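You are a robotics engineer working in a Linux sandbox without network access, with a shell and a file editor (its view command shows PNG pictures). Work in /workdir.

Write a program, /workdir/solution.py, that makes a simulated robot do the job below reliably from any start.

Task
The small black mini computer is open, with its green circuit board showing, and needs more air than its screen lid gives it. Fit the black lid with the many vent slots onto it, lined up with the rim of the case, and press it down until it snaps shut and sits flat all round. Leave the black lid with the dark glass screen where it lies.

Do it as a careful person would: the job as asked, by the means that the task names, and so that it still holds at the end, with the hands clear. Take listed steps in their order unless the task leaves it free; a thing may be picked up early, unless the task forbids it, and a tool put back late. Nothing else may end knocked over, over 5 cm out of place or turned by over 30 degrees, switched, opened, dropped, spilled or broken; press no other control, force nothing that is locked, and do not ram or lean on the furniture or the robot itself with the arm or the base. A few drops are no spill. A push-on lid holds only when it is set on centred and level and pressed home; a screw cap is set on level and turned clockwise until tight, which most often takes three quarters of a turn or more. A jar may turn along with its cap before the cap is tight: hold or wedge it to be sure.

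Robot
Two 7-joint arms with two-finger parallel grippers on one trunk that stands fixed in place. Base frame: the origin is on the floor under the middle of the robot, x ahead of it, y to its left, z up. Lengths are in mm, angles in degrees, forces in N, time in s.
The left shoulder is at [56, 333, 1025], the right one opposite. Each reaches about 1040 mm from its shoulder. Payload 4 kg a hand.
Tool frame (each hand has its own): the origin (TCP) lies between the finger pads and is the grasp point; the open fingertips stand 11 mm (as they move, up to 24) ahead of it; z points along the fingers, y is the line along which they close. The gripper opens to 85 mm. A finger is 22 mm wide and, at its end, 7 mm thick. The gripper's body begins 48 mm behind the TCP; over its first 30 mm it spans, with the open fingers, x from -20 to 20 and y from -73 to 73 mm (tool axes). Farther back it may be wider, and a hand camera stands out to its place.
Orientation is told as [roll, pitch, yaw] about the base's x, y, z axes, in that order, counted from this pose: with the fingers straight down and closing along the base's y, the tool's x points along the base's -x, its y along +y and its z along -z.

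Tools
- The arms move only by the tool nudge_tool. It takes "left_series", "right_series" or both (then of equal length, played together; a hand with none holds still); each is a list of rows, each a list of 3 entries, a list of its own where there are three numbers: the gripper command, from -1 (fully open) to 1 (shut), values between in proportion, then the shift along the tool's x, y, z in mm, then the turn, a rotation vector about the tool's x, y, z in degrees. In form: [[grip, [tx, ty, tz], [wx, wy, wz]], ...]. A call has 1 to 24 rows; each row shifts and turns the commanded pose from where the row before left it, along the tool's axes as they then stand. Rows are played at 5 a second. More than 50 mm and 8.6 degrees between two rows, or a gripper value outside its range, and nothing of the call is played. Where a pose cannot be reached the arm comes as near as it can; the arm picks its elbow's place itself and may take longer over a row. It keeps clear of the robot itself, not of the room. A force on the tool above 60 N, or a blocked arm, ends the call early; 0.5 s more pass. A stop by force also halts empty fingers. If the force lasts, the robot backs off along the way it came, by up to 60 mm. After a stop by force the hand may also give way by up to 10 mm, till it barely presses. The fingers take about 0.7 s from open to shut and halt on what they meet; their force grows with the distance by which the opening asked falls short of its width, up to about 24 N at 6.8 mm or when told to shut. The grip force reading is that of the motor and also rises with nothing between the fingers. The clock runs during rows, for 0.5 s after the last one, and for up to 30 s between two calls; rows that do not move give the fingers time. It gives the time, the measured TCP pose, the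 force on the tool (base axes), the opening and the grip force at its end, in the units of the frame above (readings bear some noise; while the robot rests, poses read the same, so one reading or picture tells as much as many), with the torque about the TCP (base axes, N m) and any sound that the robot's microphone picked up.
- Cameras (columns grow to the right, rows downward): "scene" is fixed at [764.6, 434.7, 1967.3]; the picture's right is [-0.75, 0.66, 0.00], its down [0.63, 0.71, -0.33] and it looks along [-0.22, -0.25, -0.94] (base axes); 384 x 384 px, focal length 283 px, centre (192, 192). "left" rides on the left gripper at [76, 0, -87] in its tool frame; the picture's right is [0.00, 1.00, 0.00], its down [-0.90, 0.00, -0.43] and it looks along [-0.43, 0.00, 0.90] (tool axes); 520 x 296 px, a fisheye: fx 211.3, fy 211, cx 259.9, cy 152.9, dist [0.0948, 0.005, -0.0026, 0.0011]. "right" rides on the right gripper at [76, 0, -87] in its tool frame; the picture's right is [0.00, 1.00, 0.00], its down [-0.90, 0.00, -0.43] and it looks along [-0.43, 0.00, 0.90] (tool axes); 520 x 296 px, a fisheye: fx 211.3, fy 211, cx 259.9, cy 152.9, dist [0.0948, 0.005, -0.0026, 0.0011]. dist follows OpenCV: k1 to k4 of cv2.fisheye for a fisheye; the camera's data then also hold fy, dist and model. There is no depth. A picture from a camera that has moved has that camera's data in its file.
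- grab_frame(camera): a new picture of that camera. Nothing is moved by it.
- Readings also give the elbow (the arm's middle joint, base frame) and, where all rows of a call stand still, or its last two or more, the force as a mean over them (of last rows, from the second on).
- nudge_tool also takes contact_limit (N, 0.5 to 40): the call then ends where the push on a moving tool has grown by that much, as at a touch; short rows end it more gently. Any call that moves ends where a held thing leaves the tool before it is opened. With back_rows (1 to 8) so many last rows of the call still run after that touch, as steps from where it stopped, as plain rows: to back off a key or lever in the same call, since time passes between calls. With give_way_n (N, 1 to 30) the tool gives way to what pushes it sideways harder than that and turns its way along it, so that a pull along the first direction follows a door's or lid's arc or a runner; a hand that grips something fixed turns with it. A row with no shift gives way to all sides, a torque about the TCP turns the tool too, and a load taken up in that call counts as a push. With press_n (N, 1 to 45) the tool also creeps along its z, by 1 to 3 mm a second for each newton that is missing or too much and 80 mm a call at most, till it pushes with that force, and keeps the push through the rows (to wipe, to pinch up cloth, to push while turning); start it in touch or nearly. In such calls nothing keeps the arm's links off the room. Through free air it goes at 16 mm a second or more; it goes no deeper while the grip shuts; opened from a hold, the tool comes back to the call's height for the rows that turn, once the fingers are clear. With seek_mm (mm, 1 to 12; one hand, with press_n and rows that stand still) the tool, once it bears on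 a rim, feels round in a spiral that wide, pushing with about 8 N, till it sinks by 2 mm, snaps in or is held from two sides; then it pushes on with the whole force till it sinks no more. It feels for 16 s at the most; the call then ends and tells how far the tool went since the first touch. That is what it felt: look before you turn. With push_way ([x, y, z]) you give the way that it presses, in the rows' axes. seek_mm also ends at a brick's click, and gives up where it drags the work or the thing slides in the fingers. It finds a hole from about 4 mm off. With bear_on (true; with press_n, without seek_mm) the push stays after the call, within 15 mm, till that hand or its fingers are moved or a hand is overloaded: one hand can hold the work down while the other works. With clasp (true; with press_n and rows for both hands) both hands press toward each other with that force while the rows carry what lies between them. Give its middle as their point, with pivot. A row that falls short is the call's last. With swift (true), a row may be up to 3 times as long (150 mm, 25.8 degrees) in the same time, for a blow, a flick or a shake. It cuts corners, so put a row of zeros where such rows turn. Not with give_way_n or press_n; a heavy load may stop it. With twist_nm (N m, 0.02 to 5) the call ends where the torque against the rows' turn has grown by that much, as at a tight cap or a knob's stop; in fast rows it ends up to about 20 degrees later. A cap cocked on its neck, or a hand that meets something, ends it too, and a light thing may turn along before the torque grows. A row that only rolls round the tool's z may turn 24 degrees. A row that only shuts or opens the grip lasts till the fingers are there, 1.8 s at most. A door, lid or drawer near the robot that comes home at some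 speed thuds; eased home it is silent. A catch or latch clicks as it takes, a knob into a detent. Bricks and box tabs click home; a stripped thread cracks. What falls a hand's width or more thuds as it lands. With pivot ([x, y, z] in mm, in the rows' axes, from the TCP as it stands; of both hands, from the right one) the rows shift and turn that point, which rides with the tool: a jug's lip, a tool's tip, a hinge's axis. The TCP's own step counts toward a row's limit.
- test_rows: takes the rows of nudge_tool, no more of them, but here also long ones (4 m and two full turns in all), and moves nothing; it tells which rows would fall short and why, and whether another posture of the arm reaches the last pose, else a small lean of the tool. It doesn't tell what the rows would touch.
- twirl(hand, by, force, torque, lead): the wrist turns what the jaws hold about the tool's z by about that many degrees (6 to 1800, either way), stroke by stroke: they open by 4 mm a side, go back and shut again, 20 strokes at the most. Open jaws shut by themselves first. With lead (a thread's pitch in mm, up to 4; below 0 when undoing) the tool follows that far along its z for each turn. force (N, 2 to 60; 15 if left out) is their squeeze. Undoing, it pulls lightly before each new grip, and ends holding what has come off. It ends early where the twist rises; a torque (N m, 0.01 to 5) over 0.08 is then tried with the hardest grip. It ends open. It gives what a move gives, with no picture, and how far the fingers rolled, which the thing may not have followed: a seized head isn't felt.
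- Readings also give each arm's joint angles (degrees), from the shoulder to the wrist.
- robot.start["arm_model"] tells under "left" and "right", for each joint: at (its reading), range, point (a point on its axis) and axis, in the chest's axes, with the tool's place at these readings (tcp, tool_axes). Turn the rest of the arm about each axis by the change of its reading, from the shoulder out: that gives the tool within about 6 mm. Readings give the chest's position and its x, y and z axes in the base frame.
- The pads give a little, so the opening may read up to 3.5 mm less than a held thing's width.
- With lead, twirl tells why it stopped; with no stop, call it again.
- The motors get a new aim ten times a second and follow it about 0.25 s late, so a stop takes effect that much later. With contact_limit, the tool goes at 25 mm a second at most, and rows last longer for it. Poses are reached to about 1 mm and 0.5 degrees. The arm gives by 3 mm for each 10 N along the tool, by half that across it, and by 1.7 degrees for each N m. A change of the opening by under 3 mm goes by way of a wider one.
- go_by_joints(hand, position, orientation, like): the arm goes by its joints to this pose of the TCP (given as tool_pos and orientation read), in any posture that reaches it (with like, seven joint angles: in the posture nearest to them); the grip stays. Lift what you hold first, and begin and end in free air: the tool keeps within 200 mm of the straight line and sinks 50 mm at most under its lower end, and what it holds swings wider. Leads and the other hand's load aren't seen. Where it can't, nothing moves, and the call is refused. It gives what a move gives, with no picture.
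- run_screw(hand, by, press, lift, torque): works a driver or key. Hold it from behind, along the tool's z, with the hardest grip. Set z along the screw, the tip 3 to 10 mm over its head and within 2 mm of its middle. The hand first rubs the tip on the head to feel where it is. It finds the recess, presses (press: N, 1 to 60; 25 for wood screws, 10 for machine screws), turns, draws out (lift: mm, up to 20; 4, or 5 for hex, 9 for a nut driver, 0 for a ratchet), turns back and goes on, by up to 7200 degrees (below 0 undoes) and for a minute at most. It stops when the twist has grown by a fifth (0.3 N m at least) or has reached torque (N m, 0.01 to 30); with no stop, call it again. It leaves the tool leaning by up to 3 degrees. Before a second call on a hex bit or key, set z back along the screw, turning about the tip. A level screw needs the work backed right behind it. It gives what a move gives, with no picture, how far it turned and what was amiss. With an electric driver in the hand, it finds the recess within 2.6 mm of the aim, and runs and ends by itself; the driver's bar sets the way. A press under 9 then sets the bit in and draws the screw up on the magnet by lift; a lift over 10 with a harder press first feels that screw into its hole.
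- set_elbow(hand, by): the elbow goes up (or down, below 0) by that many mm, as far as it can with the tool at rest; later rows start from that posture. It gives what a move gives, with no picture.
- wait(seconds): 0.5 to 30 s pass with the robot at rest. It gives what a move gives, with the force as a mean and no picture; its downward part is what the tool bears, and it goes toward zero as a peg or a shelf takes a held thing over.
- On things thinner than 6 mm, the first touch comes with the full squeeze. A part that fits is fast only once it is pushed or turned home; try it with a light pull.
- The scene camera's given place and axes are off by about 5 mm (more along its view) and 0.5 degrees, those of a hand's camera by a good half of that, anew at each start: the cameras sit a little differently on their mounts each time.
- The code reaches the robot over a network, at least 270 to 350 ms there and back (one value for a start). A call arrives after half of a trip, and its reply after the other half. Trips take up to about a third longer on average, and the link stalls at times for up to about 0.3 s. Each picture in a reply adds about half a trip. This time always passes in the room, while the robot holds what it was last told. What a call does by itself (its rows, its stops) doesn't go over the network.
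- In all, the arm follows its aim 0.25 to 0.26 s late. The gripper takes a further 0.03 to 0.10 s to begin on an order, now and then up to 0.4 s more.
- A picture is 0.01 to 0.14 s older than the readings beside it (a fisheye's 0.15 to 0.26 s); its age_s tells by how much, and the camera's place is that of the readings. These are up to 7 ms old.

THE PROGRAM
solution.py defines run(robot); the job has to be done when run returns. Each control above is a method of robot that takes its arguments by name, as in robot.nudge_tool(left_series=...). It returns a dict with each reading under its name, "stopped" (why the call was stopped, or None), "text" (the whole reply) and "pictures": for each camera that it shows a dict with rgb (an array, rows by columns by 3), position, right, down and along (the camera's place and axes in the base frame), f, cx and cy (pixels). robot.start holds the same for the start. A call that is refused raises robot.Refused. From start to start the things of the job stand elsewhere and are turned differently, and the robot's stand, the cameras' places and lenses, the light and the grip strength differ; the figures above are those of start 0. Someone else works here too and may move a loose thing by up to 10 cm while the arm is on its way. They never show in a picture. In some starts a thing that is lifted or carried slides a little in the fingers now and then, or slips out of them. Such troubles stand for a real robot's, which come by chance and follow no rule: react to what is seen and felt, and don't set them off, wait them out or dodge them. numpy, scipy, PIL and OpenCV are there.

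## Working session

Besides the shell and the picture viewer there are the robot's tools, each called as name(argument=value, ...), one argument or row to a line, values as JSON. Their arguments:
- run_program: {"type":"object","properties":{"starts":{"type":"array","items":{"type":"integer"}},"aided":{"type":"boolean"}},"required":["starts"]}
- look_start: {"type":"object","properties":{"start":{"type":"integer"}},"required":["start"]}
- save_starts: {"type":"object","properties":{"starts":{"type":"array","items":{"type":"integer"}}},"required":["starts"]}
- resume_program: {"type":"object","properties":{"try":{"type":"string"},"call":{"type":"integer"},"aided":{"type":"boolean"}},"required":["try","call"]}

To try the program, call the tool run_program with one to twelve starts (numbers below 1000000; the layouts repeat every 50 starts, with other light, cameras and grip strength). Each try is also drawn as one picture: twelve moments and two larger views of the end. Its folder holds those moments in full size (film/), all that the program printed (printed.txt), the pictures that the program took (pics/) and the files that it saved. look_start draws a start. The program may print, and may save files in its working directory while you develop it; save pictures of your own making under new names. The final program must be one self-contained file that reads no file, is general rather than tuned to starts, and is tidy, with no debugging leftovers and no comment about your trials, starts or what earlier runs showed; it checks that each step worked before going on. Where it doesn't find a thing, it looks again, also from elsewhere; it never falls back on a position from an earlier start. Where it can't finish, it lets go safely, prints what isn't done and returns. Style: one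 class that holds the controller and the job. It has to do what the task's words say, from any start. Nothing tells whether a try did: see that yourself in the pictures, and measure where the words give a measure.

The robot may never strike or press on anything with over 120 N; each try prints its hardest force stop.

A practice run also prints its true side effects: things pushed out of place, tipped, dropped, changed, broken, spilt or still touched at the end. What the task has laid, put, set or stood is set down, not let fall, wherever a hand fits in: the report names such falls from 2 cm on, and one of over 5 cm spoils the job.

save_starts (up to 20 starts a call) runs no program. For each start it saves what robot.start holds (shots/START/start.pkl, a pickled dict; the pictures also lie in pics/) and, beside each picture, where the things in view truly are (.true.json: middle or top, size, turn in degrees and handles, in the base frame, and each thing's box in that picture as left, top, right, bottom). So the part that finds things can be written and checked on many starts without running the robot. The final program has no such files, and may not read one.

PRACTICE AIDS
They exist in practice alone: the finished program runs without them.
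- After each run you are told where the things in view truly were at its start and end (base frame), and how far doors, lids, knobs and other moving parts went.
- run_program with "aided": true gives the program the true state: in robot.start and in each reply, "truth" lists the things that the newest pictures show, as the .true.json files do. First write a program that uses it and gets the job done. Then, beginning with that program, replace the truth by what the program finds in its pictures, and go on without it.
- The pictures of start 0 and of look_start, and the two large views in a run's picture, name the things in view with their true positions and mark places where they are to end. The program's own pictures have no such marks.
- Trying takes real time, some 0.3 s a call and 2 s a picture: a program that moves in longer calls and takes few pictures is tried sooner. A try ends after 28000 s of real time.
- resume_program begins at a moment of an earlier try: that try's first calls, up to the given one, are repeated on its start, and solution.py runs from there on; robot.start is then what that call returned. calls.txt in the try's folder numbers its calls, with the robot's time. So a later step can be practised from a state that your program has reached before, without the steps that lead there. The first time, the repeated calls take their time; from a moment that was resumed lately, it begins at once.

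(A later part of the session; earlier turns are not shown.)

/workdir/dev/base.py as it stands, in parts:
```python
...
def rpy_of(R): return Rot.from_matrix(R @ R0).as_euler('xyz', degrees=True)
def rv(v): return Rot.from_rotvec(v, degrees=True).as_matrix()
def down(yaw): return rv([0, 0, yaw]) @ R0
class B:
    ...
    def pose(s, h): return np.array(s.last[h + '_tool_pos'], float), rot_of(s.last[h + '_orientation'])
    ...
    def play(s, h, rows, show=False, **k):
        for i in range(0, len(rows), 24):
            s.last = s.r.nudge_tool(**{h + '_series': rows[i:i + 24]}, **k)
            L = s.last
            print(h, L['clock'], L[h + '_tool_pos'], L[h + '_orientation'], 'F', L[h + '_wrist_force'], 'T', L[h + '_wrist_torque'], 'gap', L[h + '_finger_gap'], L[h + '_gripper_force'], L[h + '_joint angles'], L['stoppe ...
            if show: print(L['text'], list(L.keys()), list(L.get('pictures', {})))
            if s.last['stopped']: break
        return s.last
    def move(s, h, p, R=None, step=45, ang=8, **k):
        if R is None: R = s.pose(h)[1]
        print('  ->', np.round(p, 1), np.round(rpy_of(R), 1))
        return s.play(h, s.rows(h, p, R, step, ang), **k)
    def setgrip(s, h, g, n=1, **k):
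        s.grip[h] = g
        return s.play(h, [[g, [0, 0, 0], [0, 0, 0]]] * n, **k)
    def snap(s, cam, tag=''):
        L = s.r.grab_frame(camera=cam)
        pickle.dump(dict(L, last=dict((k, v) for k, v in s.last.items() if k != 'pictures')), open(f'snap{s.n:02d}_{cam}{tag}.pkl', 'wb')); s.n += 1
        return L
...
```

```bash
cd /workdir; ls runs/003_start19 runs/003_start19/pics; cut -c1-900 runs/003_start19/printed.txt | head -80; cat runs/003_start19/calls.txt | cut -c1-300
```

```text
runs/003_start19:
calls.txt
film
film.png
pics
printed.txt
snap00_right.pkl
snap01_right.pkl
snap02_right.pkl
snap03_right.pkl
snap04_right.pkl
snap05_right.pkl
snap06_right.pkl
snap07_right.pkl
snap08_right.pkl
snap09_scene.pkl
solution.py

runs/003_start19/pics:
000_left.json
000_left.png
000_right.json
000_right.png
000_scene.json
000_scene.png
005_right.json
005_right.png
007_right.json
007_right.png
009_right.json
009_right.png
013_right.json
013_right.png
015_right.json
015_right.png
018_right.json
018_right.png
020_right.json
020_right.png
022_right.json
022_right.png
025_right.json
025_right.png
026_scene.json
026_scene.png
[{'name': 'black mini computer', 'centre': [599.0, -20.0, 913.0], 'size': [62.0, 88.0, 25.0], 'yaw': 80.0, 'tilt': 0, 'foot_top_z': [900.0, 925.0]}, {'name': 'perforated lid', 'centre': [655.0, 87.0, 907.0], 'size': [38.0, 78.0, 5.0], 'yaw': 3.0, 'tilt': 0, 'foot_top_z': [905.0, 910.0]}, {'name': 'wide window lid', 'centre': [658.0, 96.0, 902.0], 'size': [38.0, 78.0, 5.0], 'yaw': 179.0, 'tilt': 180, 'foot_top_z': [900.0, 905.0]}, {'name': 'vented lid', 'centre': [730.0, -200.0, 902.0], 'size': [61.0, 88.0, 5.0], 'yaw': 0.0, 'tilt': 0, 'foot_top_z': [900.0, 905.0]}]
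  -> [ 330  400 1180] [0. 0. 0.]
left 3.2 [329.6, 400.5, 1179.7] [-0.1, 0.0, 0.0] F [-0.5, -0.1, 0.0] T [0.01, 0.02, 0.01] gap 85.3 0.2 [65.2, -15.7, 59.1, 87.6, 13.5, 100.3, 175.4] None None
clock: 3.2
left_tool_pos: [329.6, 400.5, 1179.7]
left_orientation: [-0.1, 0.0, 0.0]
left_wrist_force: [-0.5, -0.1, 0.0]
left_wrist_torque: [0.01, 0.02, 0.01]
left_finger_gap: 85.3
left_gripper_force: 0.2
left_joint angles: [65.2, -15.7, 59.1, 87.6, 13.5, 100.3, 175.4]
left_elbow: [20.9, 430.0, 1432.2]
right_tool_pos: [383.0, -254.8, 1182.3]
right_orientation: [0.0, -0.1, 0.0]
right_wrist_force: [-0.3, -0.7, -0.3]
right_wrist_torque: [0.0, 0.04, 0.02]
right_finger_gap: 84.9
right_gripper_force: 0.1
right_joint angles: [120.8, -19.6, 80.9, 80.3, 19.8, 102.1, 143.9]
right_elbow: [138.2, -440.4, 1422.0]
left joints allow a turn about the tool's z of: [40.0, -360.0]
chest position: [-0.1, -0.0, 1024.9]
chest axes: [[1.0, 0.0, 0.0], [0.0, 1.0, 0.0], [0.0, 0.0, 1.0]] ['stopped', 'text', 'clock', 'left_tool_pos', 'left_orientation', 'left_wrist_force', 'left_wrist_torque', 'left_finger_gap', 'left_gripper_force', 'left_joint angles', 'left_elbow', 'right_tool_pos', 'right_orientation', 'right_wrist_force', 'right_wrist_torque', 'right_finger_gap', 'right_gripper_force', 'right_joint angles', 'right_elbow', "left joints allow a turn about the tool's z of", 'chest position', 'chest axes', 'truth', 'pictures'] []
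{'stopped': None, 'text': 'right hand would fall short: row 2 (row 2: joint 6, 7 at its end (1 is at the shoulder); short by 262.0 mm and 46.0 degrees; no clear posture reaches the last pose from here; it does with the tool turned by [0.0, -30.0, 0.0] degrees about the base axes)', 'right hand would fall short': 'row 2 (row 2: joint 6, 7 at its end (1 is at the shoulder); short by 262.0 mm and 46.0 degrees; no clear posture reaches the last pose from here; it does with the tool turned by [0.0, -30.0, 0.0] degrees about the base axes)', 'truth': [{'name': 'black mini computer', 'centre': [599.0, -20.0, 913.0], 'size': [62.0, 88.0, 25.0], 'yaw': 80.0, 'tilt': 0, 'foot_top_z': [900.0, 925.0]}, {'name': 'vented lid', 'centre': [730.0, -200.0, 902.0], 'size': [61.0, 88.0, 5.0], 'yaw': 0.0, 'tilt': 0, 'foot_top_z': [900.0, 905.0]}], 'pictures': {}}
  -> [ 700 -200 1000] [0. 0. 0.]
right 6.8 [696.1, -202.8, 1003.6] [0.1, 0.0, 0.0] F [0.3, 0.4, -0.8] T [-0.03, -0.01, 0.03] gap 84.9 0.0 [175.3, -63.6, 101.0, 32.1, 66.4, 106.6, 151.7] None None
clock: 6.8
left_tool_pos: [329.7, 400.0, 1179.8]
left_orientation: [0.0, 0.0, 0.0]
left_wrist_force: [1.0, -0.4, 0.6]
left_wrist_torque: [-0.01, 0.05, -0.02]
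left_finger_gap: 85.3
left_gripper_force: 0.2
left_joint angles: [65.1, -15.6, 58.9, 87.6, 13.5, 100.3, 175.3]
left_elbow: [20.9, 430.0, 1432.2]
right_tool_pos: [696.1, -202.8, 1003.6]
right_orientation: [0.1, 0.0, 0.0]
right_wrist_force: [0.3, 0.4, -0.8]
right_wrist_torque: [-0.03, -0.01, 0.03]
right_finger_gap: 84.9
right_gripper_force: 0.0
right_joint angles: [175.3, -63.6, 101.0, 32.1, 66.4, 106.6, 151.7]
right_elbow: [436.3, -348.1, 1217.9]
right hand out of reach, approached as far as the arm can: row 9 (row 9: joint 1 at its end (1 is at the shoulder); short by 5.0 mm and 0.0 degrees)
right joints allow a turn about the tool's z of: [320.0, -20.0]
chest position: [-0.1, -0.0, 1024.9]
chest axes: [[1.0, 0.0, 0.0], [0.0, 1.0, 0.0], [0.0, 0.0, 1.0]] ['stopped', 'text', 'clock', 'left_tool_pos', 'left_orientation', 'left_wrist_force', 'left_wrist_torque', 'left_finger_gap', 'left_gripper_force', 'left_joint angles', 'left_elbow', 'right_tool_pos', 'right_orientation', 'right_wrist_force', 'right_wrist_torque', 'right_finger_gap', 'right_gripper_force', 'right_joint angles', 'right_elbow', 'right hand out of reach, approached as far as the arm can', "right joints allow a turn about the tool's z of", 'chest position', 'chest axes', 'truth', 'pictures'] []
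taken ['stopped', 'text', 'taken', 'truth', 'pictures'] [{'name': 'black mini computer', 'centre': [599.0, -20.0, 913.0], 'size': [62.0, 88.0, 25.0], 'yaw': 80.0, 'tilt': 0, 'foot_top_z': [900.0, 925.0]}, {'name': 'vented lid', 'centre': [730.0, -200.0, 902.0], 'size': [61.0, 88.0, 5.0], 'yaw': 0.0, 'tilt': 0, 'foot_top_z': [900.0, 905.0]}, {'name': 'screen lid', 'centre': [900.0, -120.0, 902.0], 'size': [62.0, 88.0, 5.0], 'yaw': 0.0, 'tilt': 0, 'foot_top_z': [900.0, 905.0]}, {'name': 'search key', 'centre': [792.0, 43.0, 913.0], 'handles': [[792.0, 43.0, 913.0]], 'moves': 'slides', 'axis': [0.0, 0.0, -1.0], 'now': -0.0, 'shut_open': [0.0, 1.0]}, {'name': 'mail key', 'centre': [800.0, 43.0, 913.0], 'handles': [[800.0, 43.0, 913.0]], 'moves': 'slides', 'axis': [0.0, 0.0, -1.0], 'now': -0.0, 'shut_open': [0.0, 1.0]}, {'name': 'softer key', 'centre': [808.0, 43.0, 913.0], 'handles': [[808.0
  -> [ 715 -200  935] [0. 0. 0.]
right 8.6 [713.9, -198.8, 932.7] [0.0, 0.0, 0.0] F [0.0, 0.1, 1.3] T [-0.03, -0.08, -0.02] gap 84.9 0.1 [174.0, -68.9, 101.8, 36.8, 68.0, 100.0, 149.4] None None
  -> [ 660 -200  930] [  0. -35.   0.]
right 11.2 [659.4, -199.5, 931.5] [-0.1, -34.9, 0.1] F [0.2, -0.5, 0.5] T [0.0, -0.01, -0.03] gap 84.9 0.1 [152.0, -55.2, 100.9, 103.5, 93.4, 63.6, 99.2] None None
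  -> [ 700 -200  980] [0. 0. 0.]
right 13.8 [700.3, -200.3, 979.5] [0.3, 0.3, 0.0] F [-0.1, -0.8, -0.5] T [0.03, 0.03, -0.03] gap 84.9 0.1 [174.5, -64.9, 102.4, 34.6, 65.3, 103.9, 150.6] None None
  -> [ 730 -200  940] [ 0.  0. 90.]
right 15.9 [708.8, -200.2, 967.8] [-0.3, -0.2, 26.6] F [0.6, -0.3, 0.1] T [-0.02, 0.01, 0.02] gap 84.9 0.0 [175.3, -71.8, 80.3, 34.0, 87.8, 110.2, 175.4] None None
  -> [ 600  -20 1020] [0. 0. 0.]
right 17.8 [692.2, -174.7, 976.6] [0.0, -0.3, 21.9] F [0.1, -0.3, -0.7] T [-0.02, -0.04, 0.0] gap 84.9 0.0 [175.5, -68.3, 89.4, 37.5, 76.9, 107.1, 166.8] None None
  -> [600 -20 960] [  0.   0. -10.]
right 19.5 [685.3, -162.9, 975.1] [0.1, -0.6, 19.0] F [0.6, 0.6, 0.6] T [-0.02, -0.01, 0.01] gap 84.9 0.1 [175.3, -65.9, 96.7, 40.4, 69.2, 103.4, 162.1] None None
  -> [600 -20 960] [ 0.  0. 80.]
right 21.1 [680.1, -154.4, 973.3] [0.2, -0.6, 23.2] F [0.8, 0.4, -0.6] T [0.02, -0.04, -0.05] gap 84.9 0.1 [175.5, -65.9, 96.1, 41.9, 69.2, 103.2, 164.6] None None
  -> [600 -20 960] [  0.   0. 170.]
right 23.2 [670.1, -140.7, 971.6] [0.2, -1.0, 38.5] F [-0.1, -0.2, -0.7] T [-0.01, -0.01, 0.01] gap 84.9 0.1 [175.3, -68.8, 86.6, 45.1, 76.7, 106.1, 175.4] None None
  -> [ 600  -20 1020] [  0.   0. 170.]
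right 24.8 [667.9, -140.2, 971.9] [0.2, -1.1, 39.9] F [0.7, -0.1, 0.8] T [-0.04, 0.03, 0.02] gap 84.9 0.1 [175.4, -70.6, 81.2, 45.9, 81.4, 108.5, 175.6] None None
1 3.2 s nudge_tool
2 3.5 s test_rows
3 6.8 s nudge_tool
4 7.2 s grab_frame
5 8.6 s nudge_tool
6 8.9 s grab_frame
7 11.2 s nudge_tool
8 11.6 s grab_frame
9 13.8 s nudge_tool
10 15.9 s nudge_tool
11 16.2 s grab_frame
12 17.8 s nudge_tool
13 18.2 s grab_frame
14 19.5 s nudge_tool
15 19.8 s grab_frame
16 21.1 s nudge_tool
17 21.4 s grab_frame
18 23.2 s nudge_tool
19 23.5 s grab_frame
20 24.8 s nudge_tool
21 25.1 s grab_frame
22 25.6 s grab_frame
```

View /workdir/runs/003_start19/film.png

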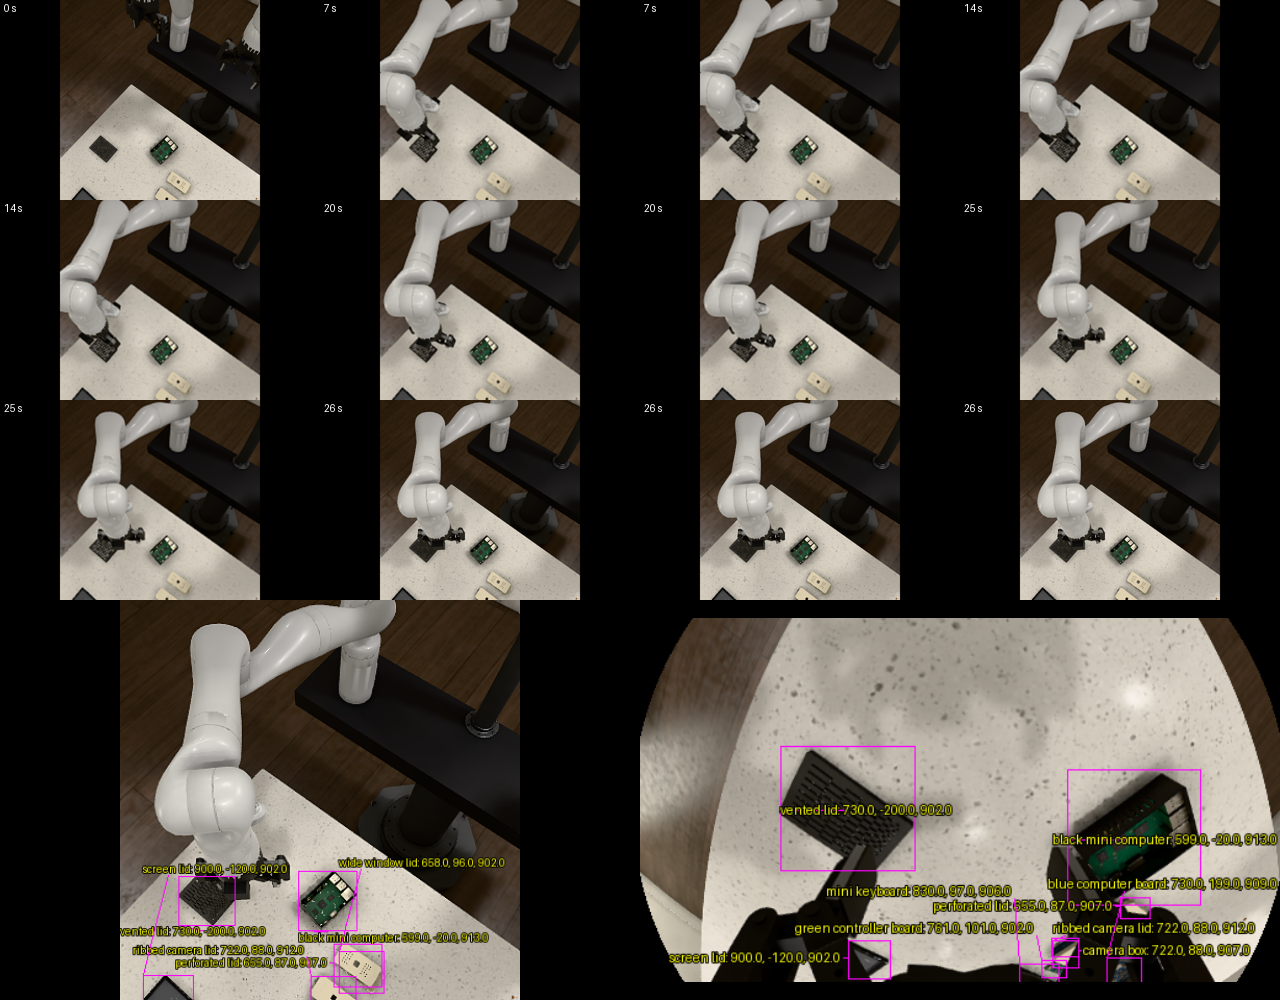

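```bash
cd /workdir; cat > dev/mont.py <<'E'
import sys,cv2,numpy as np
# usage: mont.py out scale cols files...
out,sc,cols=sys.argv[1],float(sys.argv[2]),int(sys.argv[3])
ims=[]
for f in sys.argv[4:]:
    box=None
    if '@' in f: f,b=f.split('@'); box=list(map(int,b.split(',')))
    im=cv2.imread(f)
    if box: im=im[box[1]:box[3],box[0]:box[2]]
    im=(255*(im/255.)**0.6).astype(np.uint8)
    im=cv2.resize(im,None,fx=sc,fy=sc,interpolation=cv2.INTER_CUBIC)
    cv2.putText(im,f.split('/')[-1],(3,12),0,0.45,(0,0,255),1)
    ims.append(im)
H=max(i.shape[0] for i in ims);W=max(i.shape[1] for i in ims)
ims=[cv2.copyMakeBorder(i,0,H-i.shape[0],0,W-i.shape[1],0) for i in ims]
while len(ims)%cols: ims.append(np.zeros_like(ims[0]))
cv2.imwrite(out,np.vstack([np.hstack(ims[i:i+cols]) for i in range(0,len(ims),cols)]))
E
P=runs/003_start19/pics; python3 dev/mont.py /tmp/m.png 2.6 2 $P/005_right.png@130,60,390,260 $P/007_right.png@130,80,390,280 $P/009_right.png@130,80,390,280 $P/025_right.png@260,60,520,260
```

```text
(no output)
```

View /tmp/m.png

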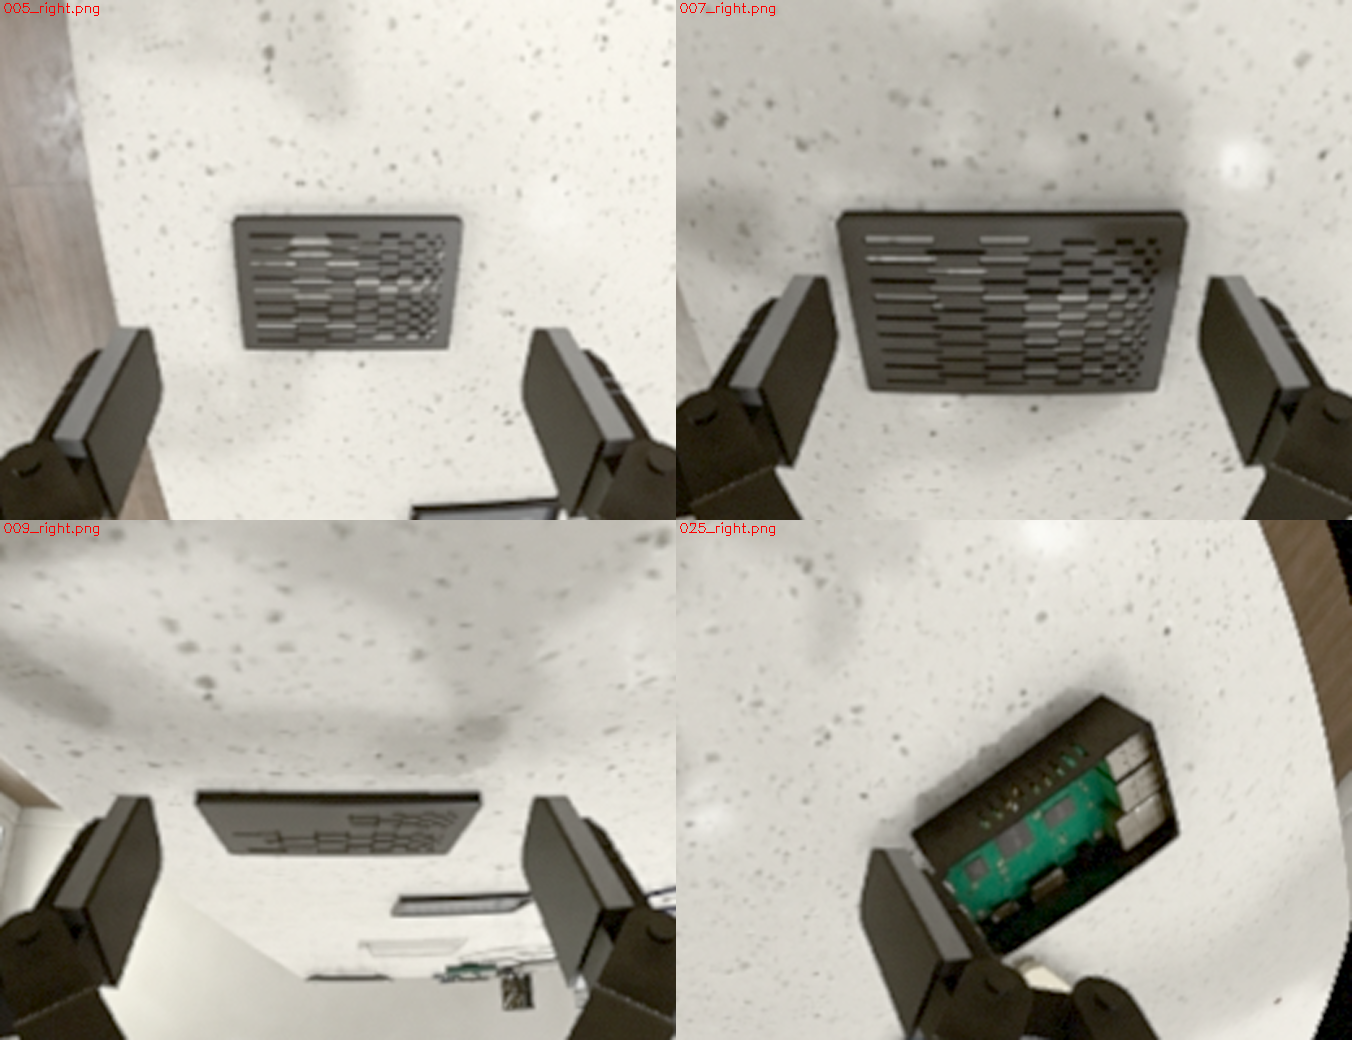

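```bash
cd /workdir; cat > dev/kin.py <<'E'
class Arm:
    def __init__(s, model, chest):
        s.at = np.array(model['at']); s.rng = np.array(model['range'])
        s.pt = np.array(model['point']) + chest
        s.ax = np.array(model['axis']); s.ax /= np.linalg.norm(s.ax, axis=1)[:, None]
        s.tcp = np.array(model['tcp']) + chest
        s.R = np.array(model['tool_axes']).T
        s.K = [np.cross(np.eye(3), a) for a in s.ax]
    def fk(s, q):
        R = np.eye(3); t = np.zeros(3); P = []; A = []
        for i, a in enumerate(np.radians(q - s.at)):
            P.append(R @ s.pt[i] + t); A.append(R @ s.ax[i])
            Ri = np.eye(3) + np.sin(a) * s.K[i] + (1 - np.cos(a)) * s.K[i] @ s.K[i]
            t = t + R @ (s.pt[i] - Ri @ s.pt[i]); R = R @ Ri
        return R @ s.tcp + t, R @ s.R, np.array(P), np.array(A)
    def ik(s, p, R, q, it=60):
        q = np.array(q, float)
        for _ in range(it):
            pc, Rc, P, A = s.fk(q)
            e = np.r_[p - pc, 300 * Rot.from_matrix(R @ Rc.T).as_rotvec()]
            if np.linalg.norm(e) < 0.2: return q
            J = np.vstack([np.cross(A, pc - P).T, 300 * A.T])
            dq = np.degrees(J.T @ np.linalg.solve(J @ J.T + 100 * np.eye(6), e))
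            q = q + dq * min(1, 25 / np.abs(dq).max())
            q = (q + 180) % 360 - 180
        return None
    def natural(s, p, R):
        p = np.array(p, float)
        w = p - 310 * R[:, 2] - s.pt[0]
        az = np.degrees(np.arctan2(w[1], w[0])) * s.ax[0][2]
        q = np.array([az, 40, 0, 60, 0, 80, 0.])
        Rc = s.fk(q)[1]; A = s.fk(q)[3]
        q[6] = np.degrees(np.arctan2(np.cross(Rc[:, 0], R[:, 0]) @ A[6], Rc[:, 0] @ R[:, 0]))
        return s.ik(p, R, q)
def goj(b, h, p, R):
    arm = Arm(b.model[h], np.array(b.last['chest position']))
    q = arm.natural(p, R)
    print('  goj', np.round(p, 1), np.round(rpy_of(R), 1), None if q is None else np.round(q))
    L = b.last = b.r.go_by_joints(hand=h, position=list(map(float, p)), orientation=list(map(float, rpy_of(R))), like=list(map(float, np.clip(q, arm.rng[:, 0], arm.rng[:, 1]))))
    print(h, L['clock'], L[h + '_tool_pos'], L[h + '_orientation'], L[h + '_joint angles'], L['stopped'])
E
cat dev/base.py dev/kin.py > /tmp/k.py; cat >> /tmp/k.py <<'E'
d=pickle.load(open('shots/19/start.pkl','rb'))
for h,sg in (('right',-1),('left',1)):
  a=Arm(d['arm_model'][h],np.array(d['chest position']))
  for s in range(4):
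    e=pickle.load(open(f'shots/{s}/start.pkl','rb'))
    print(a.fk(np.array(e[h+'_joint angles']))[0]-e[h+'_tool_pos'])
  print(np.round(a.fk(np.zeros(7))[2],1), np.round(a.fk(np.zeros(7))[0],1), np.round(a.fk(np.zeros(7))[3],2), np.round(a.fk(np.zeros(7))[1],2))
  for z in (920,945,970,1000,1040):
    last=None
    for r in range(600,760,2):
        q=a.natural([60+r,sg*330,z],down(90))
        if q is not None and q[3]>2 and q[5]<117: last=(r,np.round(q))
    print(h,z,last)
E
python3 /tmp/k.py
```

```text
[ 0.0858896  -0.03261274  0.28411046]
[-0.33627555 -0.09122082 -0.21030126]
[-0.19184379 -0.04784233 -0.3179545 ]
[-0.21224722  0.52607712 -0.1643502 ]
[[  59.9 -330.   896.5]
 [  60.  -335.4 1024.9]
 [  59.9 -341.7 1235.3]
 [  59.9 -335.3 1445.7]
 [  59.9 -328.9 1654.1]
 [  59.9 -328.8 1760. ]
 [  60.  -328.6 1927.4]] [  60.  -328.6 2069.5] [[ 0.  0.  1.]
 [-0.  1.  0.]
 [ 0. -0. -1.]
 [ 0.  1. -0.]
 [ 0. -0. -1.]
 [ 0.  1. -0.]
 [ 0. -0. -1.]] [[-1. -0. -0.]
 [ 0. -1.  0.]
 [-0.  0.  1.]]
right 920 (706, array([ -0.,  73.,   1.,   3.,  -1., 105., -90.]))
right 945 (698, array([ -0.,  70.,   1.,   4.,  -1., 106., -90.]))
right 970 (688, array([ -0.,  66.,   1.,   8.,  -1., 106., -90.]))
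right 1000 (676, array([ -0.,  64.,   1.,   8.,  -1., 108., -90.]))
right 1040 (658, array([ -0.,  61.,   1.,   7.,  -1., 112., -90.]))
[-0.36869768  0.01259356  0.19003507]
[-0.13039057 -0.05242954 -0.25475055]
[-0.13895702  0.28784937 -0.09330359]
[-0.22310217  0.01124197  0.1600867 ]
[[  59.9  330.   896.5]
 [  59.8  335.4 1024.9]
 [  59.9  341.8 1235.3]
 [  59.8  335.4 1445.7]
 [  59.8  329.  1654.1]
 [  59.9  328.8 1760. ]
 [  59.8  328.7 1927.4]] [  59.7  328.8 2069.5] [[ 0.  0. -1.]
 [ 0.  1.  0.]
 [-0. -0.  1.]
 [ 0.  1. -0.]
 [ 0.  0.  1.]
 [ 0.  1. -0.]
 [-0.  0.  1.]] [[-1.  0. -0.]
 [-0. -1.  0.]
 [-0.  0.  1.]]
left 920 (706, array([ -0.,  72.,   1.,   3.,  -1., 104.,  90.]))
left 945 (698, array([ -0.,  70.,   1.,   4.,  -1., 106.,  90.]))
left 970 (688, array([ -0.,  66.,   1.,   8.,  -1., 106.,  90.]))
left 1000 (676, array([ -0.,  64.,   1.,   8.,  -1., 108.,  90.]))
left 1040 (658, array([ -0.,  60.,   1.,   8.,  -1., 112.,  90.]))
```

```bash
cd /workdir; cat dev/base.py dev/kin.py > solution.py; cat >> solution.py <<'E'
def run(robot):
    b = B(robot); b.model = robot.start['arm_model']
    h = 'right'
    goj(b, 'left', [400, 450, 1120], down(90))
    goj(b, h, [600, -20, 1020], down(-10)); b.snap(h)
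    b.move(h, [600, -20, 955], down(-10)); b.snap(h)
    b.move(h, [600, -20, 955], down(-100)); b.snap(h)
    b.move(h, [600, -20, 955], down(-190)); b.snap(h)
    b.move(h, [600, -20, 955], down(-280)); b.snap(h)
    b.move(h, [600, -20, 1000], down(-190)); b.snap(h)
    b.move(h, [730, -200, 950], down(-90)); b.snap(h)
    b.setgrip(h, -0.7); b.snap(h)
    b.move(h, [730, -200, 925], down(-90)); b.snap(h)
    b.move(h, [730, -200, 910], down(-90), step=1, contact_limit=4, show=True)
    print(robot.wait(seconds=0.5)['text'])
    p = b.pose(h)[0]
    b.move(h, [730, -200, p[2] + 4.5], down(-90))
    b.setgrip(h, -0.55); b.snap(h)
    b.setgrip(h, -0.45); b.snap(h)
    b.setgrip(h, -0.2, 3); b.snap(h)
    b.move(h, [720, -200, 960], down(-90), step=10); b.snap(h)
    b.move(h, [520, -50, 1100], down(-90)); b.snap(h)
    b.move(h, [520, 80, 1100], rv([75, 0, 0]) @ down(-90)); b.snap(h)
    b.move('left', [520, 200, 1060], down(0))
    goj(b, 'left', [520, 200, 1060], rv([-45, 0, 0]) @ down(-90)); b.snap('left')
    b.move('left', [520, 135, 1080], rv([-60, 0, 0]) @ down(-90)); b.snap('left')
    b.move('left', [520, 250, 1080], rv([-45, 0, 0]) @ down(-90))
    b.move(h, [520, -50, 1050], down(-90))
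    goj(b, 'left', [400, 450, 1120], down(90))
    b.move(h, [599, -20, 970], down(-10)); b.snap(h)
    b.move(h, [599, -20, 952], down(-10)); b.snap(h)
    b.move(h, [599, -20, 935], down(-10), step=0.8, contact_limit=3, show=True); b.snap(h)
    for f in (5, 10, 20):
        b.play(h, [[b.grip[h], [0, 0, 0], [0, 0, 0]]] * 8, press_n=f, show=True); b.snap(h)
    b.setgrip(h, -0.8, 3); b.snap(h)
    b.move(h, [599, -20, 965], down(-10)); b.snap(h)
    b.move(h, [599, -20, 965], down(-100)); b.snap(h)
    b.move(h, [599, -20, 1020], down(-100)); b.snap(h)
E
```

```text
(no output)
```

run_program(
  starts=[19],
  aided=true,
)

```text
start 19: the program ran to its end; ended at 114 s after 62 calls; force stops 0; side effects: vent lid on the floor; picture: runs/004_start19/film.png
truly, at the start (base frame, mm): black mini computer middle [599.0, -20.0, 913.0], turned 80.0 degrees; perforated lid middle [655.0, 87.0, 907.0], turned 3.0 degrees; wide window lid middle [658.0, 96.0, 902.0], turned 179.0 degrees; vented lid middle [730.0, -200.0, 902.0], turned 0.0 degrees
truly, at the end (base frame, mm): black mini computer middle [542.0, -36.0, 913.0], turned 72.0 degrees; perforated lid middle [655.0, 87.0, 907.0], turned 3.0 degrees; wide window lid middle [658.0, 96.0, 902.0], turned 179.0 degrees; ribbed camera lid middle [722.0, 88.0, 912.0], turned 2.0 degrees; camera box middle [722.0, 88.0, 907.0], turned 2.0 degrees; search key middle [792.0, 43.0, 913.0], slid to -0.0 (shut 0.0, open 1.0); desktop key middle [792.0, 55.0, 913.0], slid to -0.0 (shut 0.0, open 1.0); green controller board middle [761.0, 101.0, 902.0], turned 2.0 degrees; mail key middle [800.0, 43.0, 913.0], slid to -0.0 (shut 0.0, open 1.0); help key middle [793.0, 66.0, 913.0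], slid to -0.0 (shut 0.0, open 1.0); web key middle [800.0, 55.0, 913.0], slid to -0.0 (shut 0.0, open 1.0); softer key middle [808.0, 43.0, 913.0], slid to -0.0 (shut 0.0, open 1.0); music key middle [801.0, 66.0, 913.0], slid to -0.0 (shut 0.0, open 1.0); mute key middle [808.0, 54.0, 913.0], slid to -0.0 (shut 0.0, open 1.0); last track key middle [816.0, 42.0, 913.0], slid to -0.0 (shut 0.0, open 1.0); louder key middle [809.0, 66.0, 913.0], slid to -0.0 (shut 0.0, open 1.0)
truly, parts that move: top left unit drawer slides from 0 (shut) to 475 (open) mm: 0 at the start, 0 to 0 on the way, 0 at the end; search key slides from 0 (shut) to 1 (open) mm: -0 at the start, -0 to -0 on the way, -0 at the end; left click key slides from 0 (shut) to 1 (open) mm: -0 at the start, -0 to -0 on the way, -0 at the end; f eight key slides from 0 (shut) to 1 (open) mm: -0 at the start, -0 to -0 on the way, -0 at the end; desktop key slides from 0 (shut) to 1 (open) mm: -0 at the start, -0 to -0 on the way, -0 at the end; boot button slides from 0 (shut) to 0 (open) mm: -0 at the start, -0 to -0 on the way, -0 at the end; mail key slides from 0 (shut) to 1 (open) mm: -0 at the start, -0 to -0 on the way, -0 at the end; help key slides from 0 (shut) to 1 (open) mm: -0 at the start, -0 to -0 on the way, -0 at the end
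', 'right_mean force', 'right_wrist_torque', 'right_finger_gap', 'right_gripper_force', 'right_joint angles', 'right_elbow', "right joints allow a turn about the tool's z of", 'chest position', 'chest axes', 'truth', 'pictures'] []
right 103.5 [599.3, -20.9, 930.1] [-0.1, -0.1, -10.1] F [0.4, -2.1, 4.4] T [-0.05, 0.04, 0.02] gap 54.9 2.0 [31.9, 48.2, 5.2, 53.8, -3.8, 78.2, 142.3] None None
clock: 103.5
left_tool_pos: [399.4, 450.5, 1120.2]
left_orientation: [-0.1, 0.2, 89.8]
left_wrist_force: [-0.5, 0.5, -0.5]
left_mean force: [-0.06, 0.06, 0.13]
left_wrist_torque: [0.03, 0.0, 0.02]
left_finger_gap: 85.3
left_gripper_force: 0.1
left_joint angles: [-21.4, 6.4, -1.7, 86.0, 0.0, 87.6, 109.9]
left_elbow: [103.1, 350.2, 1442.6]
right_tool_pos: [599.3, -20.9, 930.1]
right_orientation: [-0.1, -0.1, -10.1]
right_wrist_force: [0.4, -2.1, 4.4]
right_mean force: [-1.69, -3.51, 11.93]
right_wrist_torque: [-0.05, 0.04, 0.02]
right_finger_gap: 54.9
right_gripper_force: 2.0
right_joint angles: [31.9, 48.2, 5.2, 53.8, -3.8, 78.2, 142.3]
right_elbow: [328.4, -169.9, 1302.7]
right joints allow a turn about the tool's z of: [340.0, -40.0]
chest position: [-0.2, -0.0, 1024.9]
chest axes: [[1.0, 0.0, 0.0001], [0.0, 1.0, 0.0], [-0.0001, 0.0, 1.0]] ['stopped', 'text', 'clock', 'left_tool_pos', 'left_orientation', 'left_wrist_force', 'left_mean force', 'left_wrist_torque', 'left_finger_gap', 'left_gripper_force', 'left_joint angles', 'left_elbow', 'right_tool_pos', 'right_orientation', 'right_wrist_force', 'right_mean force', 'right_wrist_torque', 'right_finger_gap', 'right_gripper_force', 'right_joint angles', 'right_elbow', "right joints allow a turn about the tool's z of", 'chest position', 'chest axes', 'truth', 'pictures'] []
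right 106.5 [598.9, -20.1, 933.1] [-0.1, -0.1, -10.1] F [0.5, 0.0, 2.2] T [-0.05, 0.01, -0.06] gap 78.6 0.5 [31.9, 48.1, 5.1, 53.4, -3.8, 78.5, 142.2] None None
  -> [599 -20 965] [  0.   0. -10.]
right 108.1 [598.7, -21.1, 958.2] [0.0, 0.0, -10.1] F [-0.1, 0.2, -1.1] T [0.0, 0.03, -0.02] gap 76.6 0.1 [31.7, 47.2, 4.8, 50.6, -3.5, 82.3, 142.0] None None
  -> [599 -20 965] [   0.    0. -100.]
right 112.0 [599.4, -18.8, 966.2] [-0.2, 0.2, -99.7] F [-0.3, -0.1, 0.0] T [0.02, -0.02, -0.03] gap 76.6 0.1 [38.2, 48.1, 22.4, 49.3, -16.8, 85.2, 59.0] None None
  -> [ 599  -20 1020] [   0.    0. -100.]
right 113.7 [598.6, -21.1, 1021.1] [0.2, -0.2, -100.2] F [0.4, 0.0, 0.1] T [-0.02, 0.01, -0.01] gap 76.6 0.1 [37.1, 47.2, 22.3, 40.5, -16.0, 94.3, 57.0] None None
```

```bash
cd /workdir; grep -vE "^(left_|right_(tool|ori|wrist|fin|gri|joi|elb)|chest|clock|right joints)" runs/004_start19/printed.txt | cut -c1-260
```

```text
  goj [ 400  450 1120] [ 0.  0. 90.] [-20.   6.  -1.  86.   0.  88. 110.]
left 3.6 [399.6, 450.2, 1120.0] [-0.2, 0.1, 90.1] [-17.4, 6.1, 2.7, 86.5, -0.4, 87.3, 110.0] None
  goj [ 600  -20 1020] [  0.   0. -10.] [ 30.  47.   0.  39.  -0.  93. 140.]
right 8.7 [599.9, -20.6, 1019.5] [-0.1, 0.3, -10.0] [30.3, 47.4, 1.9, 39.0, -1.5, 93.9, 140.9] None
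  -> [600 -20 955] [  0.   0. -10.]
right 10.6 [599.4, -19.1, 953.8] [0.2, -0.2, -10.0] F [0.4, 0.0, -0.1] T [-0.02, -0.02, -0.01] gap 84.9 0.1 [30.2, 47.4, 1.1, 51.0, -0.8, 81.3, 140.7] None None
  -> [600 -20 955] [   0.    0. -100.]
right 14.3 [601.0, -20.5, 957.2] [0.0, -0.2, -100.1] F [0.4, 0.2, 0.8] T [-0.02, 0.01, 0.01] gap 84.9 0.1 [36.4, 48.1, 17.4, 50.1, -12.8, 83.4, 56.9] None None
  -> [600 -20 955] [  0.   0. 170.]
right 18.1 [600.6, -19.8, 954.6] [-0.2, 0.0, 170.2] F [0.5, 0.7, 0.3] T [0.01, -0.01, -0.04] gap 84.9 0.1 [43.5, 50.1, 36.6, 51.2, -27.5, 85.5, -25.5] None None
  -> [600 -20 955] [ 0.  0. 80.]
right 21.8 [599.5, -19.9, 954.0] [-0.2, 0.0, 80.0] F [0.2, -0.1, -0.6] T [0.01, 0.0, -0.01] gap 84.9 0.1 [48.9, 53.2, 52.8, 52.2, -39.6, 88.8, -109.9] None None
  -> [ 600  -20 1000] [  0.   0. 170.]
right 25.6 [600.2, -20.8, 999.9] [0.2, 0.1, 169.9] F [0.0, 0.5, -0.3] T [0.02, 0.0, 0.02] gap 84.9 0.1 [42.6, 49.3, 38.3, 44.2, -27.8, 93.0, -27.1] None None
  -> [ 730 -200  950] [  0.   0. -90.]
right 29.6 [729.4, -199.4, 949.5] [-0.2, 0.3, -89.9] F [0.0, -1.2, 0.5] T [-0.05, 0.05, 0.03] gap 84.9 0.1 [13.9, 61.5, 17.5, 22.6, -15.8, 96.9, 82.9] None None
right 31.3 [729.2, -199.6, 949.2] [-0.2, 0.2, -90.2] F [0.6, 0.0, 0.8] T [-0.01, -0.03, -0.01] gap 71.9 0.0 [13.9, 61.5, 17.6, 22.7, -15.7, 96.9, 82.6] None None
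  -> [ 730 -200  925] [  0.   0. -90.]
right 33.1 [729.8, -199.4, 925.5] [0.1, -0.2, -89.7] F [-0.3, -0.1, -0.7] T [0.0, 0.01, 0.0] gap 71.9 0.1 [15.5, 61.0, 20.5, 28.6, -17.7, 91.8, 84.5] None None
  -> [ 730 -200  910] [  0.   0. -90.]
right 37.3 [730.0, -199.0, 915.6] [0.0, 0.0, -90.0] F [-0.6, -0.3, 1.2] T [0.02, 0.01, -0.03] gap 72.5 0.1 [15.6, 61.2, 20.2, 30.0, -17.7, 90.3, 84.4] stopped in row 14 (right hand): the force on the tool changed by as much as was asked; the commanded pose now
stopped in row 14 (right hand): the force on the tool changed by as much as was asked; the commanded pose now lies on the row's line, as far along as the tool got ['stopped', 'text', 'clock', 'left_tool_pos', 'left_orientation', 'left_wrist_force', 'left_wrist
right_mean force: [0.05, -0.28, 0.3]
  -> [ 730.  -200.   920.1] [  0.   0. -90.]
right 39.7 [730.4, -200.2, 919.9] [0.0, 0.1, -89.9] F [-0.7, -0.1, -0.1] T [0.04, 0.0, 0.02] gap 72.5 0.0 [15.3, 61.1, 20.1, 29.4, -17.6, 91.0, 84.5] None None
right 40.9 [730.3, -200.1, 919.5] [0.0, 0.1, -89.9] F [0.0, 0.0, 0.0] T [0.03, 0.02, -0.04] gap 66.3 0.1 [15.3, 61.2, 20.1, 29.4, -17.6, 91.0, 84.4] None None
right 42.7 [730.3, -200.1, 919.6] [0.0, 0.1, -89.9] F [-0.3, 0.1, 0.1] T [-0.02, 0.02, -0.01] gap 62.5 0.0 [15.3, 61.2, 20.1, 29.4, -17.6, 91.0, 84.4] None None
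right 44.8 [730.3, -200.1, 919.8] [0.0, 0.1, -89.9] F [0.6, -0.3, 0.5] T [0.04, 0.05, 0.04] gap 60.7 33.2 [15.3, 61.2, 20.1, 29.3, -17.7, 91.0, 84.4] None None
  -> [ 720 -200  960] [  0.   0. -90.]
right 47.1 [719.6, -200.2, 959.6] [0.0, 0.1, -89.9] F [-0.4, -0.2, 0.5] T [0.03, -0.01, 0.06] gap 60.7 32.3 [15.3, 58.5, 19.9, 27.7, -17.0, 95.1, 83.9] None None
  -> [ 520  -50 1100] [  0.   0. -90.]
right 49.9 [521.5, -48.7, 1100.3] [0.1, -0.1, -90.1] F [-0.6, 0.3, 0.2] T [0.01, 0.01, 0.01] gap 60.7 33.0 [41.0, 33.1, 21.2, 52.2, -11.3, 96.4, 65.7] None None
  -> [ 520   80 1100] [  0.  75. -90.]
right 53.3 [520.4, 79.3, 1100.6] [-0.7, 75.2, -91.0] F [0.0, 0.4, 0.2] T [0.0, 0.01, -0.01] gap 60.7 33.0 [11.1, 32.9, -3.5, 96.4, -85.6, 68.5, 126.6] None None
  -> [ 520  200 1060] [0. 0. 0.]
left 57.3 [520.3, 199.3, 1059.3] [0.0, -0.1, -0.3] F [0.5, -0.4, -0.9] T [0.0, 0.03, 0.02] gap 85.3 0.1 [2.9, 24.8, -20.8, 73.9, 8.7, 82.6, 157.3] None None
  goj [ 520  200 1060] [ -0. -45. -90.] [-23.  27. -18.  88. -38.  76. -71.]
left 69.8 [519.6, 199.7, 1060.6] [0.2, -45.1, -90.4] [-21.9, 26.6, -16.4, 87.7, -38.6, 76.7, -70.2] None
  -> [ 520  135 1080] [ -0. -60. -90.]
left 71.5 [520.7, 135.1, 1080.9] [-0.3, -59.8, -89.4] F [-0.4, 0.1, -0.3] T [-0.03, 0.0, -0.04] gap 85.3 0.1 [-23.2, 29.5, -21.2, 92.6, -52.1, 74.2, -64.4] None None
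  -> [ 520  250 1080] [ -0. -45. -90.]
left 73.7 [518.1, 252.3, 1079.9] [0.0, -45.2, -90.2] F [-0.6, 0.3, -0.4] T [0.03, -0.03, 0.01] gap 85.3 0.0 [-26.6, 26.9, -14.3, 83.3, -37.5, 84.4, -68.2] None None
  -> [ 520  -50 1050] [  0.   0. -90.]
right 76.1 [519.3, -4.8, 1069.7] [-0.1, 26.7, -90.3] F [0.3, 0.5, -0.6] T [-0.01, -0.04, -0.01] gap 51.1 0.0 [30.5, 26.3, 14.1, 74.4, -33.0, 73.6, 79.2] stopped in row 8 (right hand): the held thing left the tool; the commanded pose is now the measured one Non
  goj [ 400  450 1120] [ 0.  0. 90.] [-20.   6.  -1.  86.   0.  88. 110.]
left 86.0 [399.6, 450.5, 1120.1] [0.0, 0.2, 89.8] [-21.4, 6.4, -1.7, 86.0, 0.0, 87.6, 109.9] None
  -> [599 -20 970] [  0.   0. -10.]
right 89.1 [599.7, -19.3, 972.3] [-0.1, -0.2, -9.9] F [0.2, 0.2, -0.6] T [0.03, 0.02, -0.04] gap 51.1 0.1 [31.5, 47.2, 4.3, 48.1, -3.0, 84.7, 141.8] None None
  -> [599 -20 952] [  0.   0. -10.]
right 90.7 [598.4, -20.2, 951.6] [0.2, 0.1, -10.0] F [-0.3, -0.4, -0.1] T [-0.04, -0.04, 0.03] gap 51.1 0.1 [31.9, 47.4, 5.5, 51.4, -4.3, 81.3, 142.5] None None
  -> [599 -20 935] [  0.   0. -10.]
right 94.0 [598.6, -19.8, 946.0] [0.2, 0.1, -10.0] F [0.3, -1.5, 0.7] T [0.0, -0.01, 0.0] gap 51.1 0.6 [31.8, 47.7, 5.4, 51.9, -4.2, 80.5, 142.4] stopped in row 10 (right hand): the force on the tool changed by as much as was asked; the commanded pose now lies
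stopped in row 10 (right hand): the force on the tool changed by as much as was asked; the commanded pose now lies on the row's line, as far along as the tool got ['stopped', 'text', 'clock', 'left_tool_pos', 'left_orientation', 'left_wrist_force', 'left_wrist
right 97.0 [598.7, -19.5, 945.7] [0.0, -0.1, -10.1] F [-0.5, -0.1, 6.0] T [-0.16, 0.08, -0.02] gap 51.6 1.6 [32.0, 47.7, 5.4, 51.9, -4.0, 80.5, 142.2] None None
right_mean force: [-0.34, -0.16, 4.69]
right 100.0 [599.0, -20.5, 945.0] [-0.1, -0.1, -10.1] F [-1.5, -1.1, 10.4] T [-0.33, 0.23, -0.02] gap 52.5 3.2 [32.0, 47.7, 5.4, 52.0, -3.9, 80.4, 142.2] None None
right_mean force: [-1.55, -0.96, 8.88]
right 103.5 [599.3, -20.9, 930.1] [-0.1, -0.1, -10.1] F [0.4, -2.1, 4.4] T [-0.05, 0.04, 0.02] gap 54.9 2.0 [31.9, 48.2, 5.2, 53.8, -3.8, 78.2, 142.3] None None
right_mean force: [-1.69, -3.51, 11.93]
right 106.5 [598.9, -20.1, 933.1] [-0.1, -0.1, -10.1] F [0.5, 0.0, 2.2] T [-0.05, 0.01, -0.06] gap 78.6 0.5 [31.9, 48.1, 5.1, 53.4, -3.8, 78.5, 142.2] None None
  -> [599 -20 965] [  0.   0. -10.]
right 108.1 [598.7, -21.1, 958.2] [0.0, 0.0, -10.1] F [-0.1, 0.2, -1.1] T [0.0, 0.03, -0.02] gap 76.6 0.1 [31.7, 47.2, 4.8, 50.6, -3.5, 82.3, 142.0] None None
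  -> [599 -20 965] [   0.    0. -100.]
right 112.0 [599.4, -18.8, 966.2] [-0.2, 0.2, -99.7] F [-0.3, -0.1, 0.0] T [0.02, -0.02, -0.03] gap 76.6 0.1 [38.2, 48.1, 22.4, 49.3, -16.8, 85.2, 59.0] None None
  -> [ 599  -20 1020] [   0.    0. -100.]
right 113.7 [598.6, -21.1, 1021.1] [0.2, -0.2, -100.2] F [0.4, 0.0, 0.1] T [-0.02, 0.01, -0.01] gap 76.6 0.1 [37.1, 47.2, 22.3, 40.5, -16.0, 94.3, 57.0] None None
```

View /workdir/runs/004_start19/film.png

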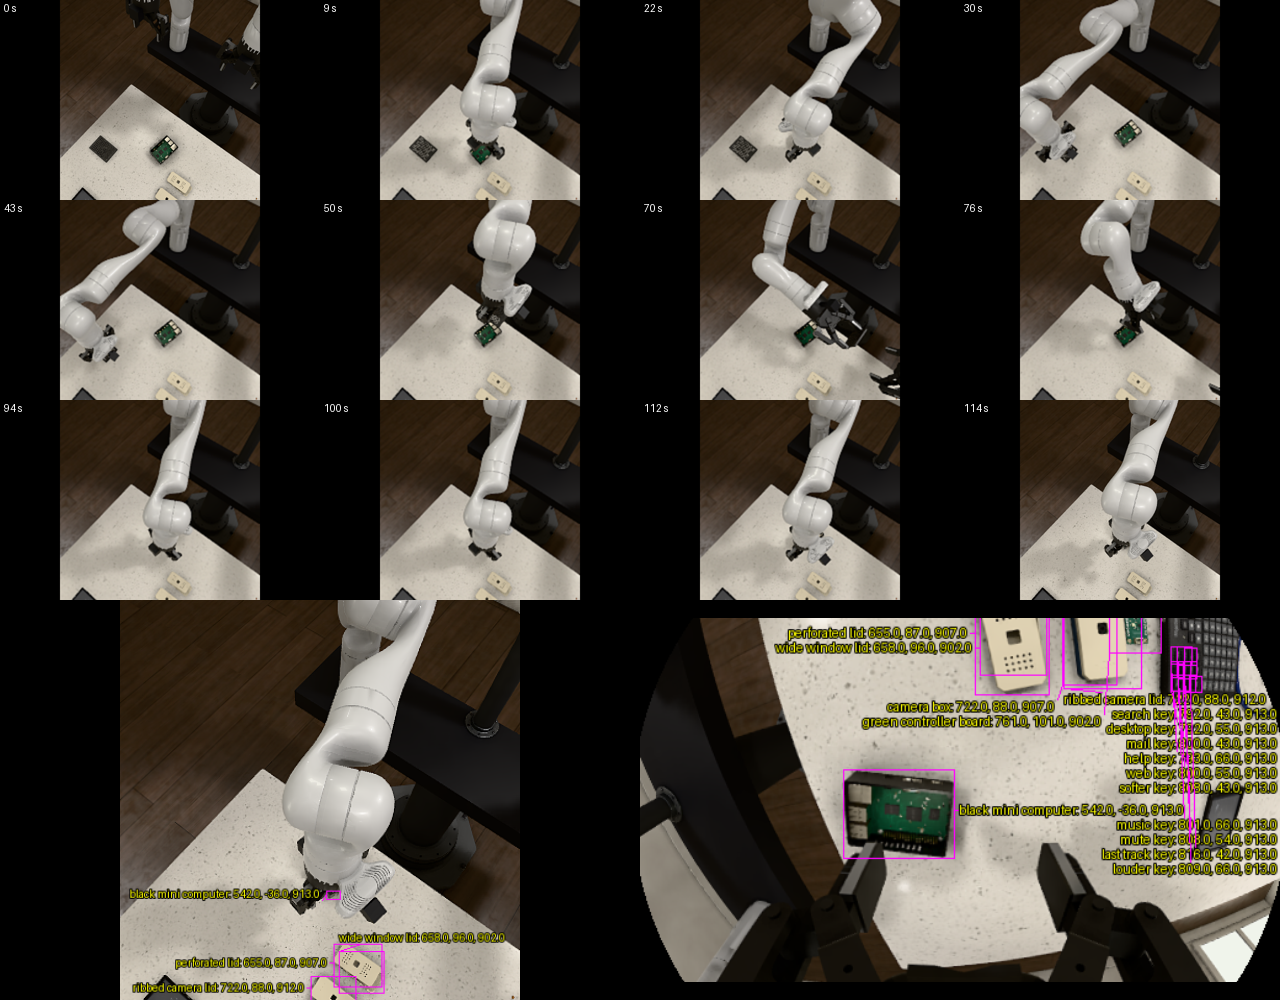

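```bash
cd /workdir; P=runs/004_start19/pics; ls $P | grep png | tr '\n' ' '; F=($(ls $P/*.png | grep -v 000_)); python3 dev/mont.py /tmp/m.png 1.2 4 $(for f in ${F[@]}; do echo $f@130,76,390,276; done)
```

```text
000_left.png 000_right.png 000_scene.png 004_right.png 006_right.png 009_right.png 011_right.png 014_right.png 016_right.png 019_right.png 021_right.png 023_right.png 029_right.png 032_right.png 034_right.png 036_right.png 039_right.png 041_right.png 046_left.png 048_left.png 055_right.png 057_right.png 060_right.png 062_right.png 065_right.png 067_right.png 070_right.png 072_right.png 074_right.png 077_right.png 
```

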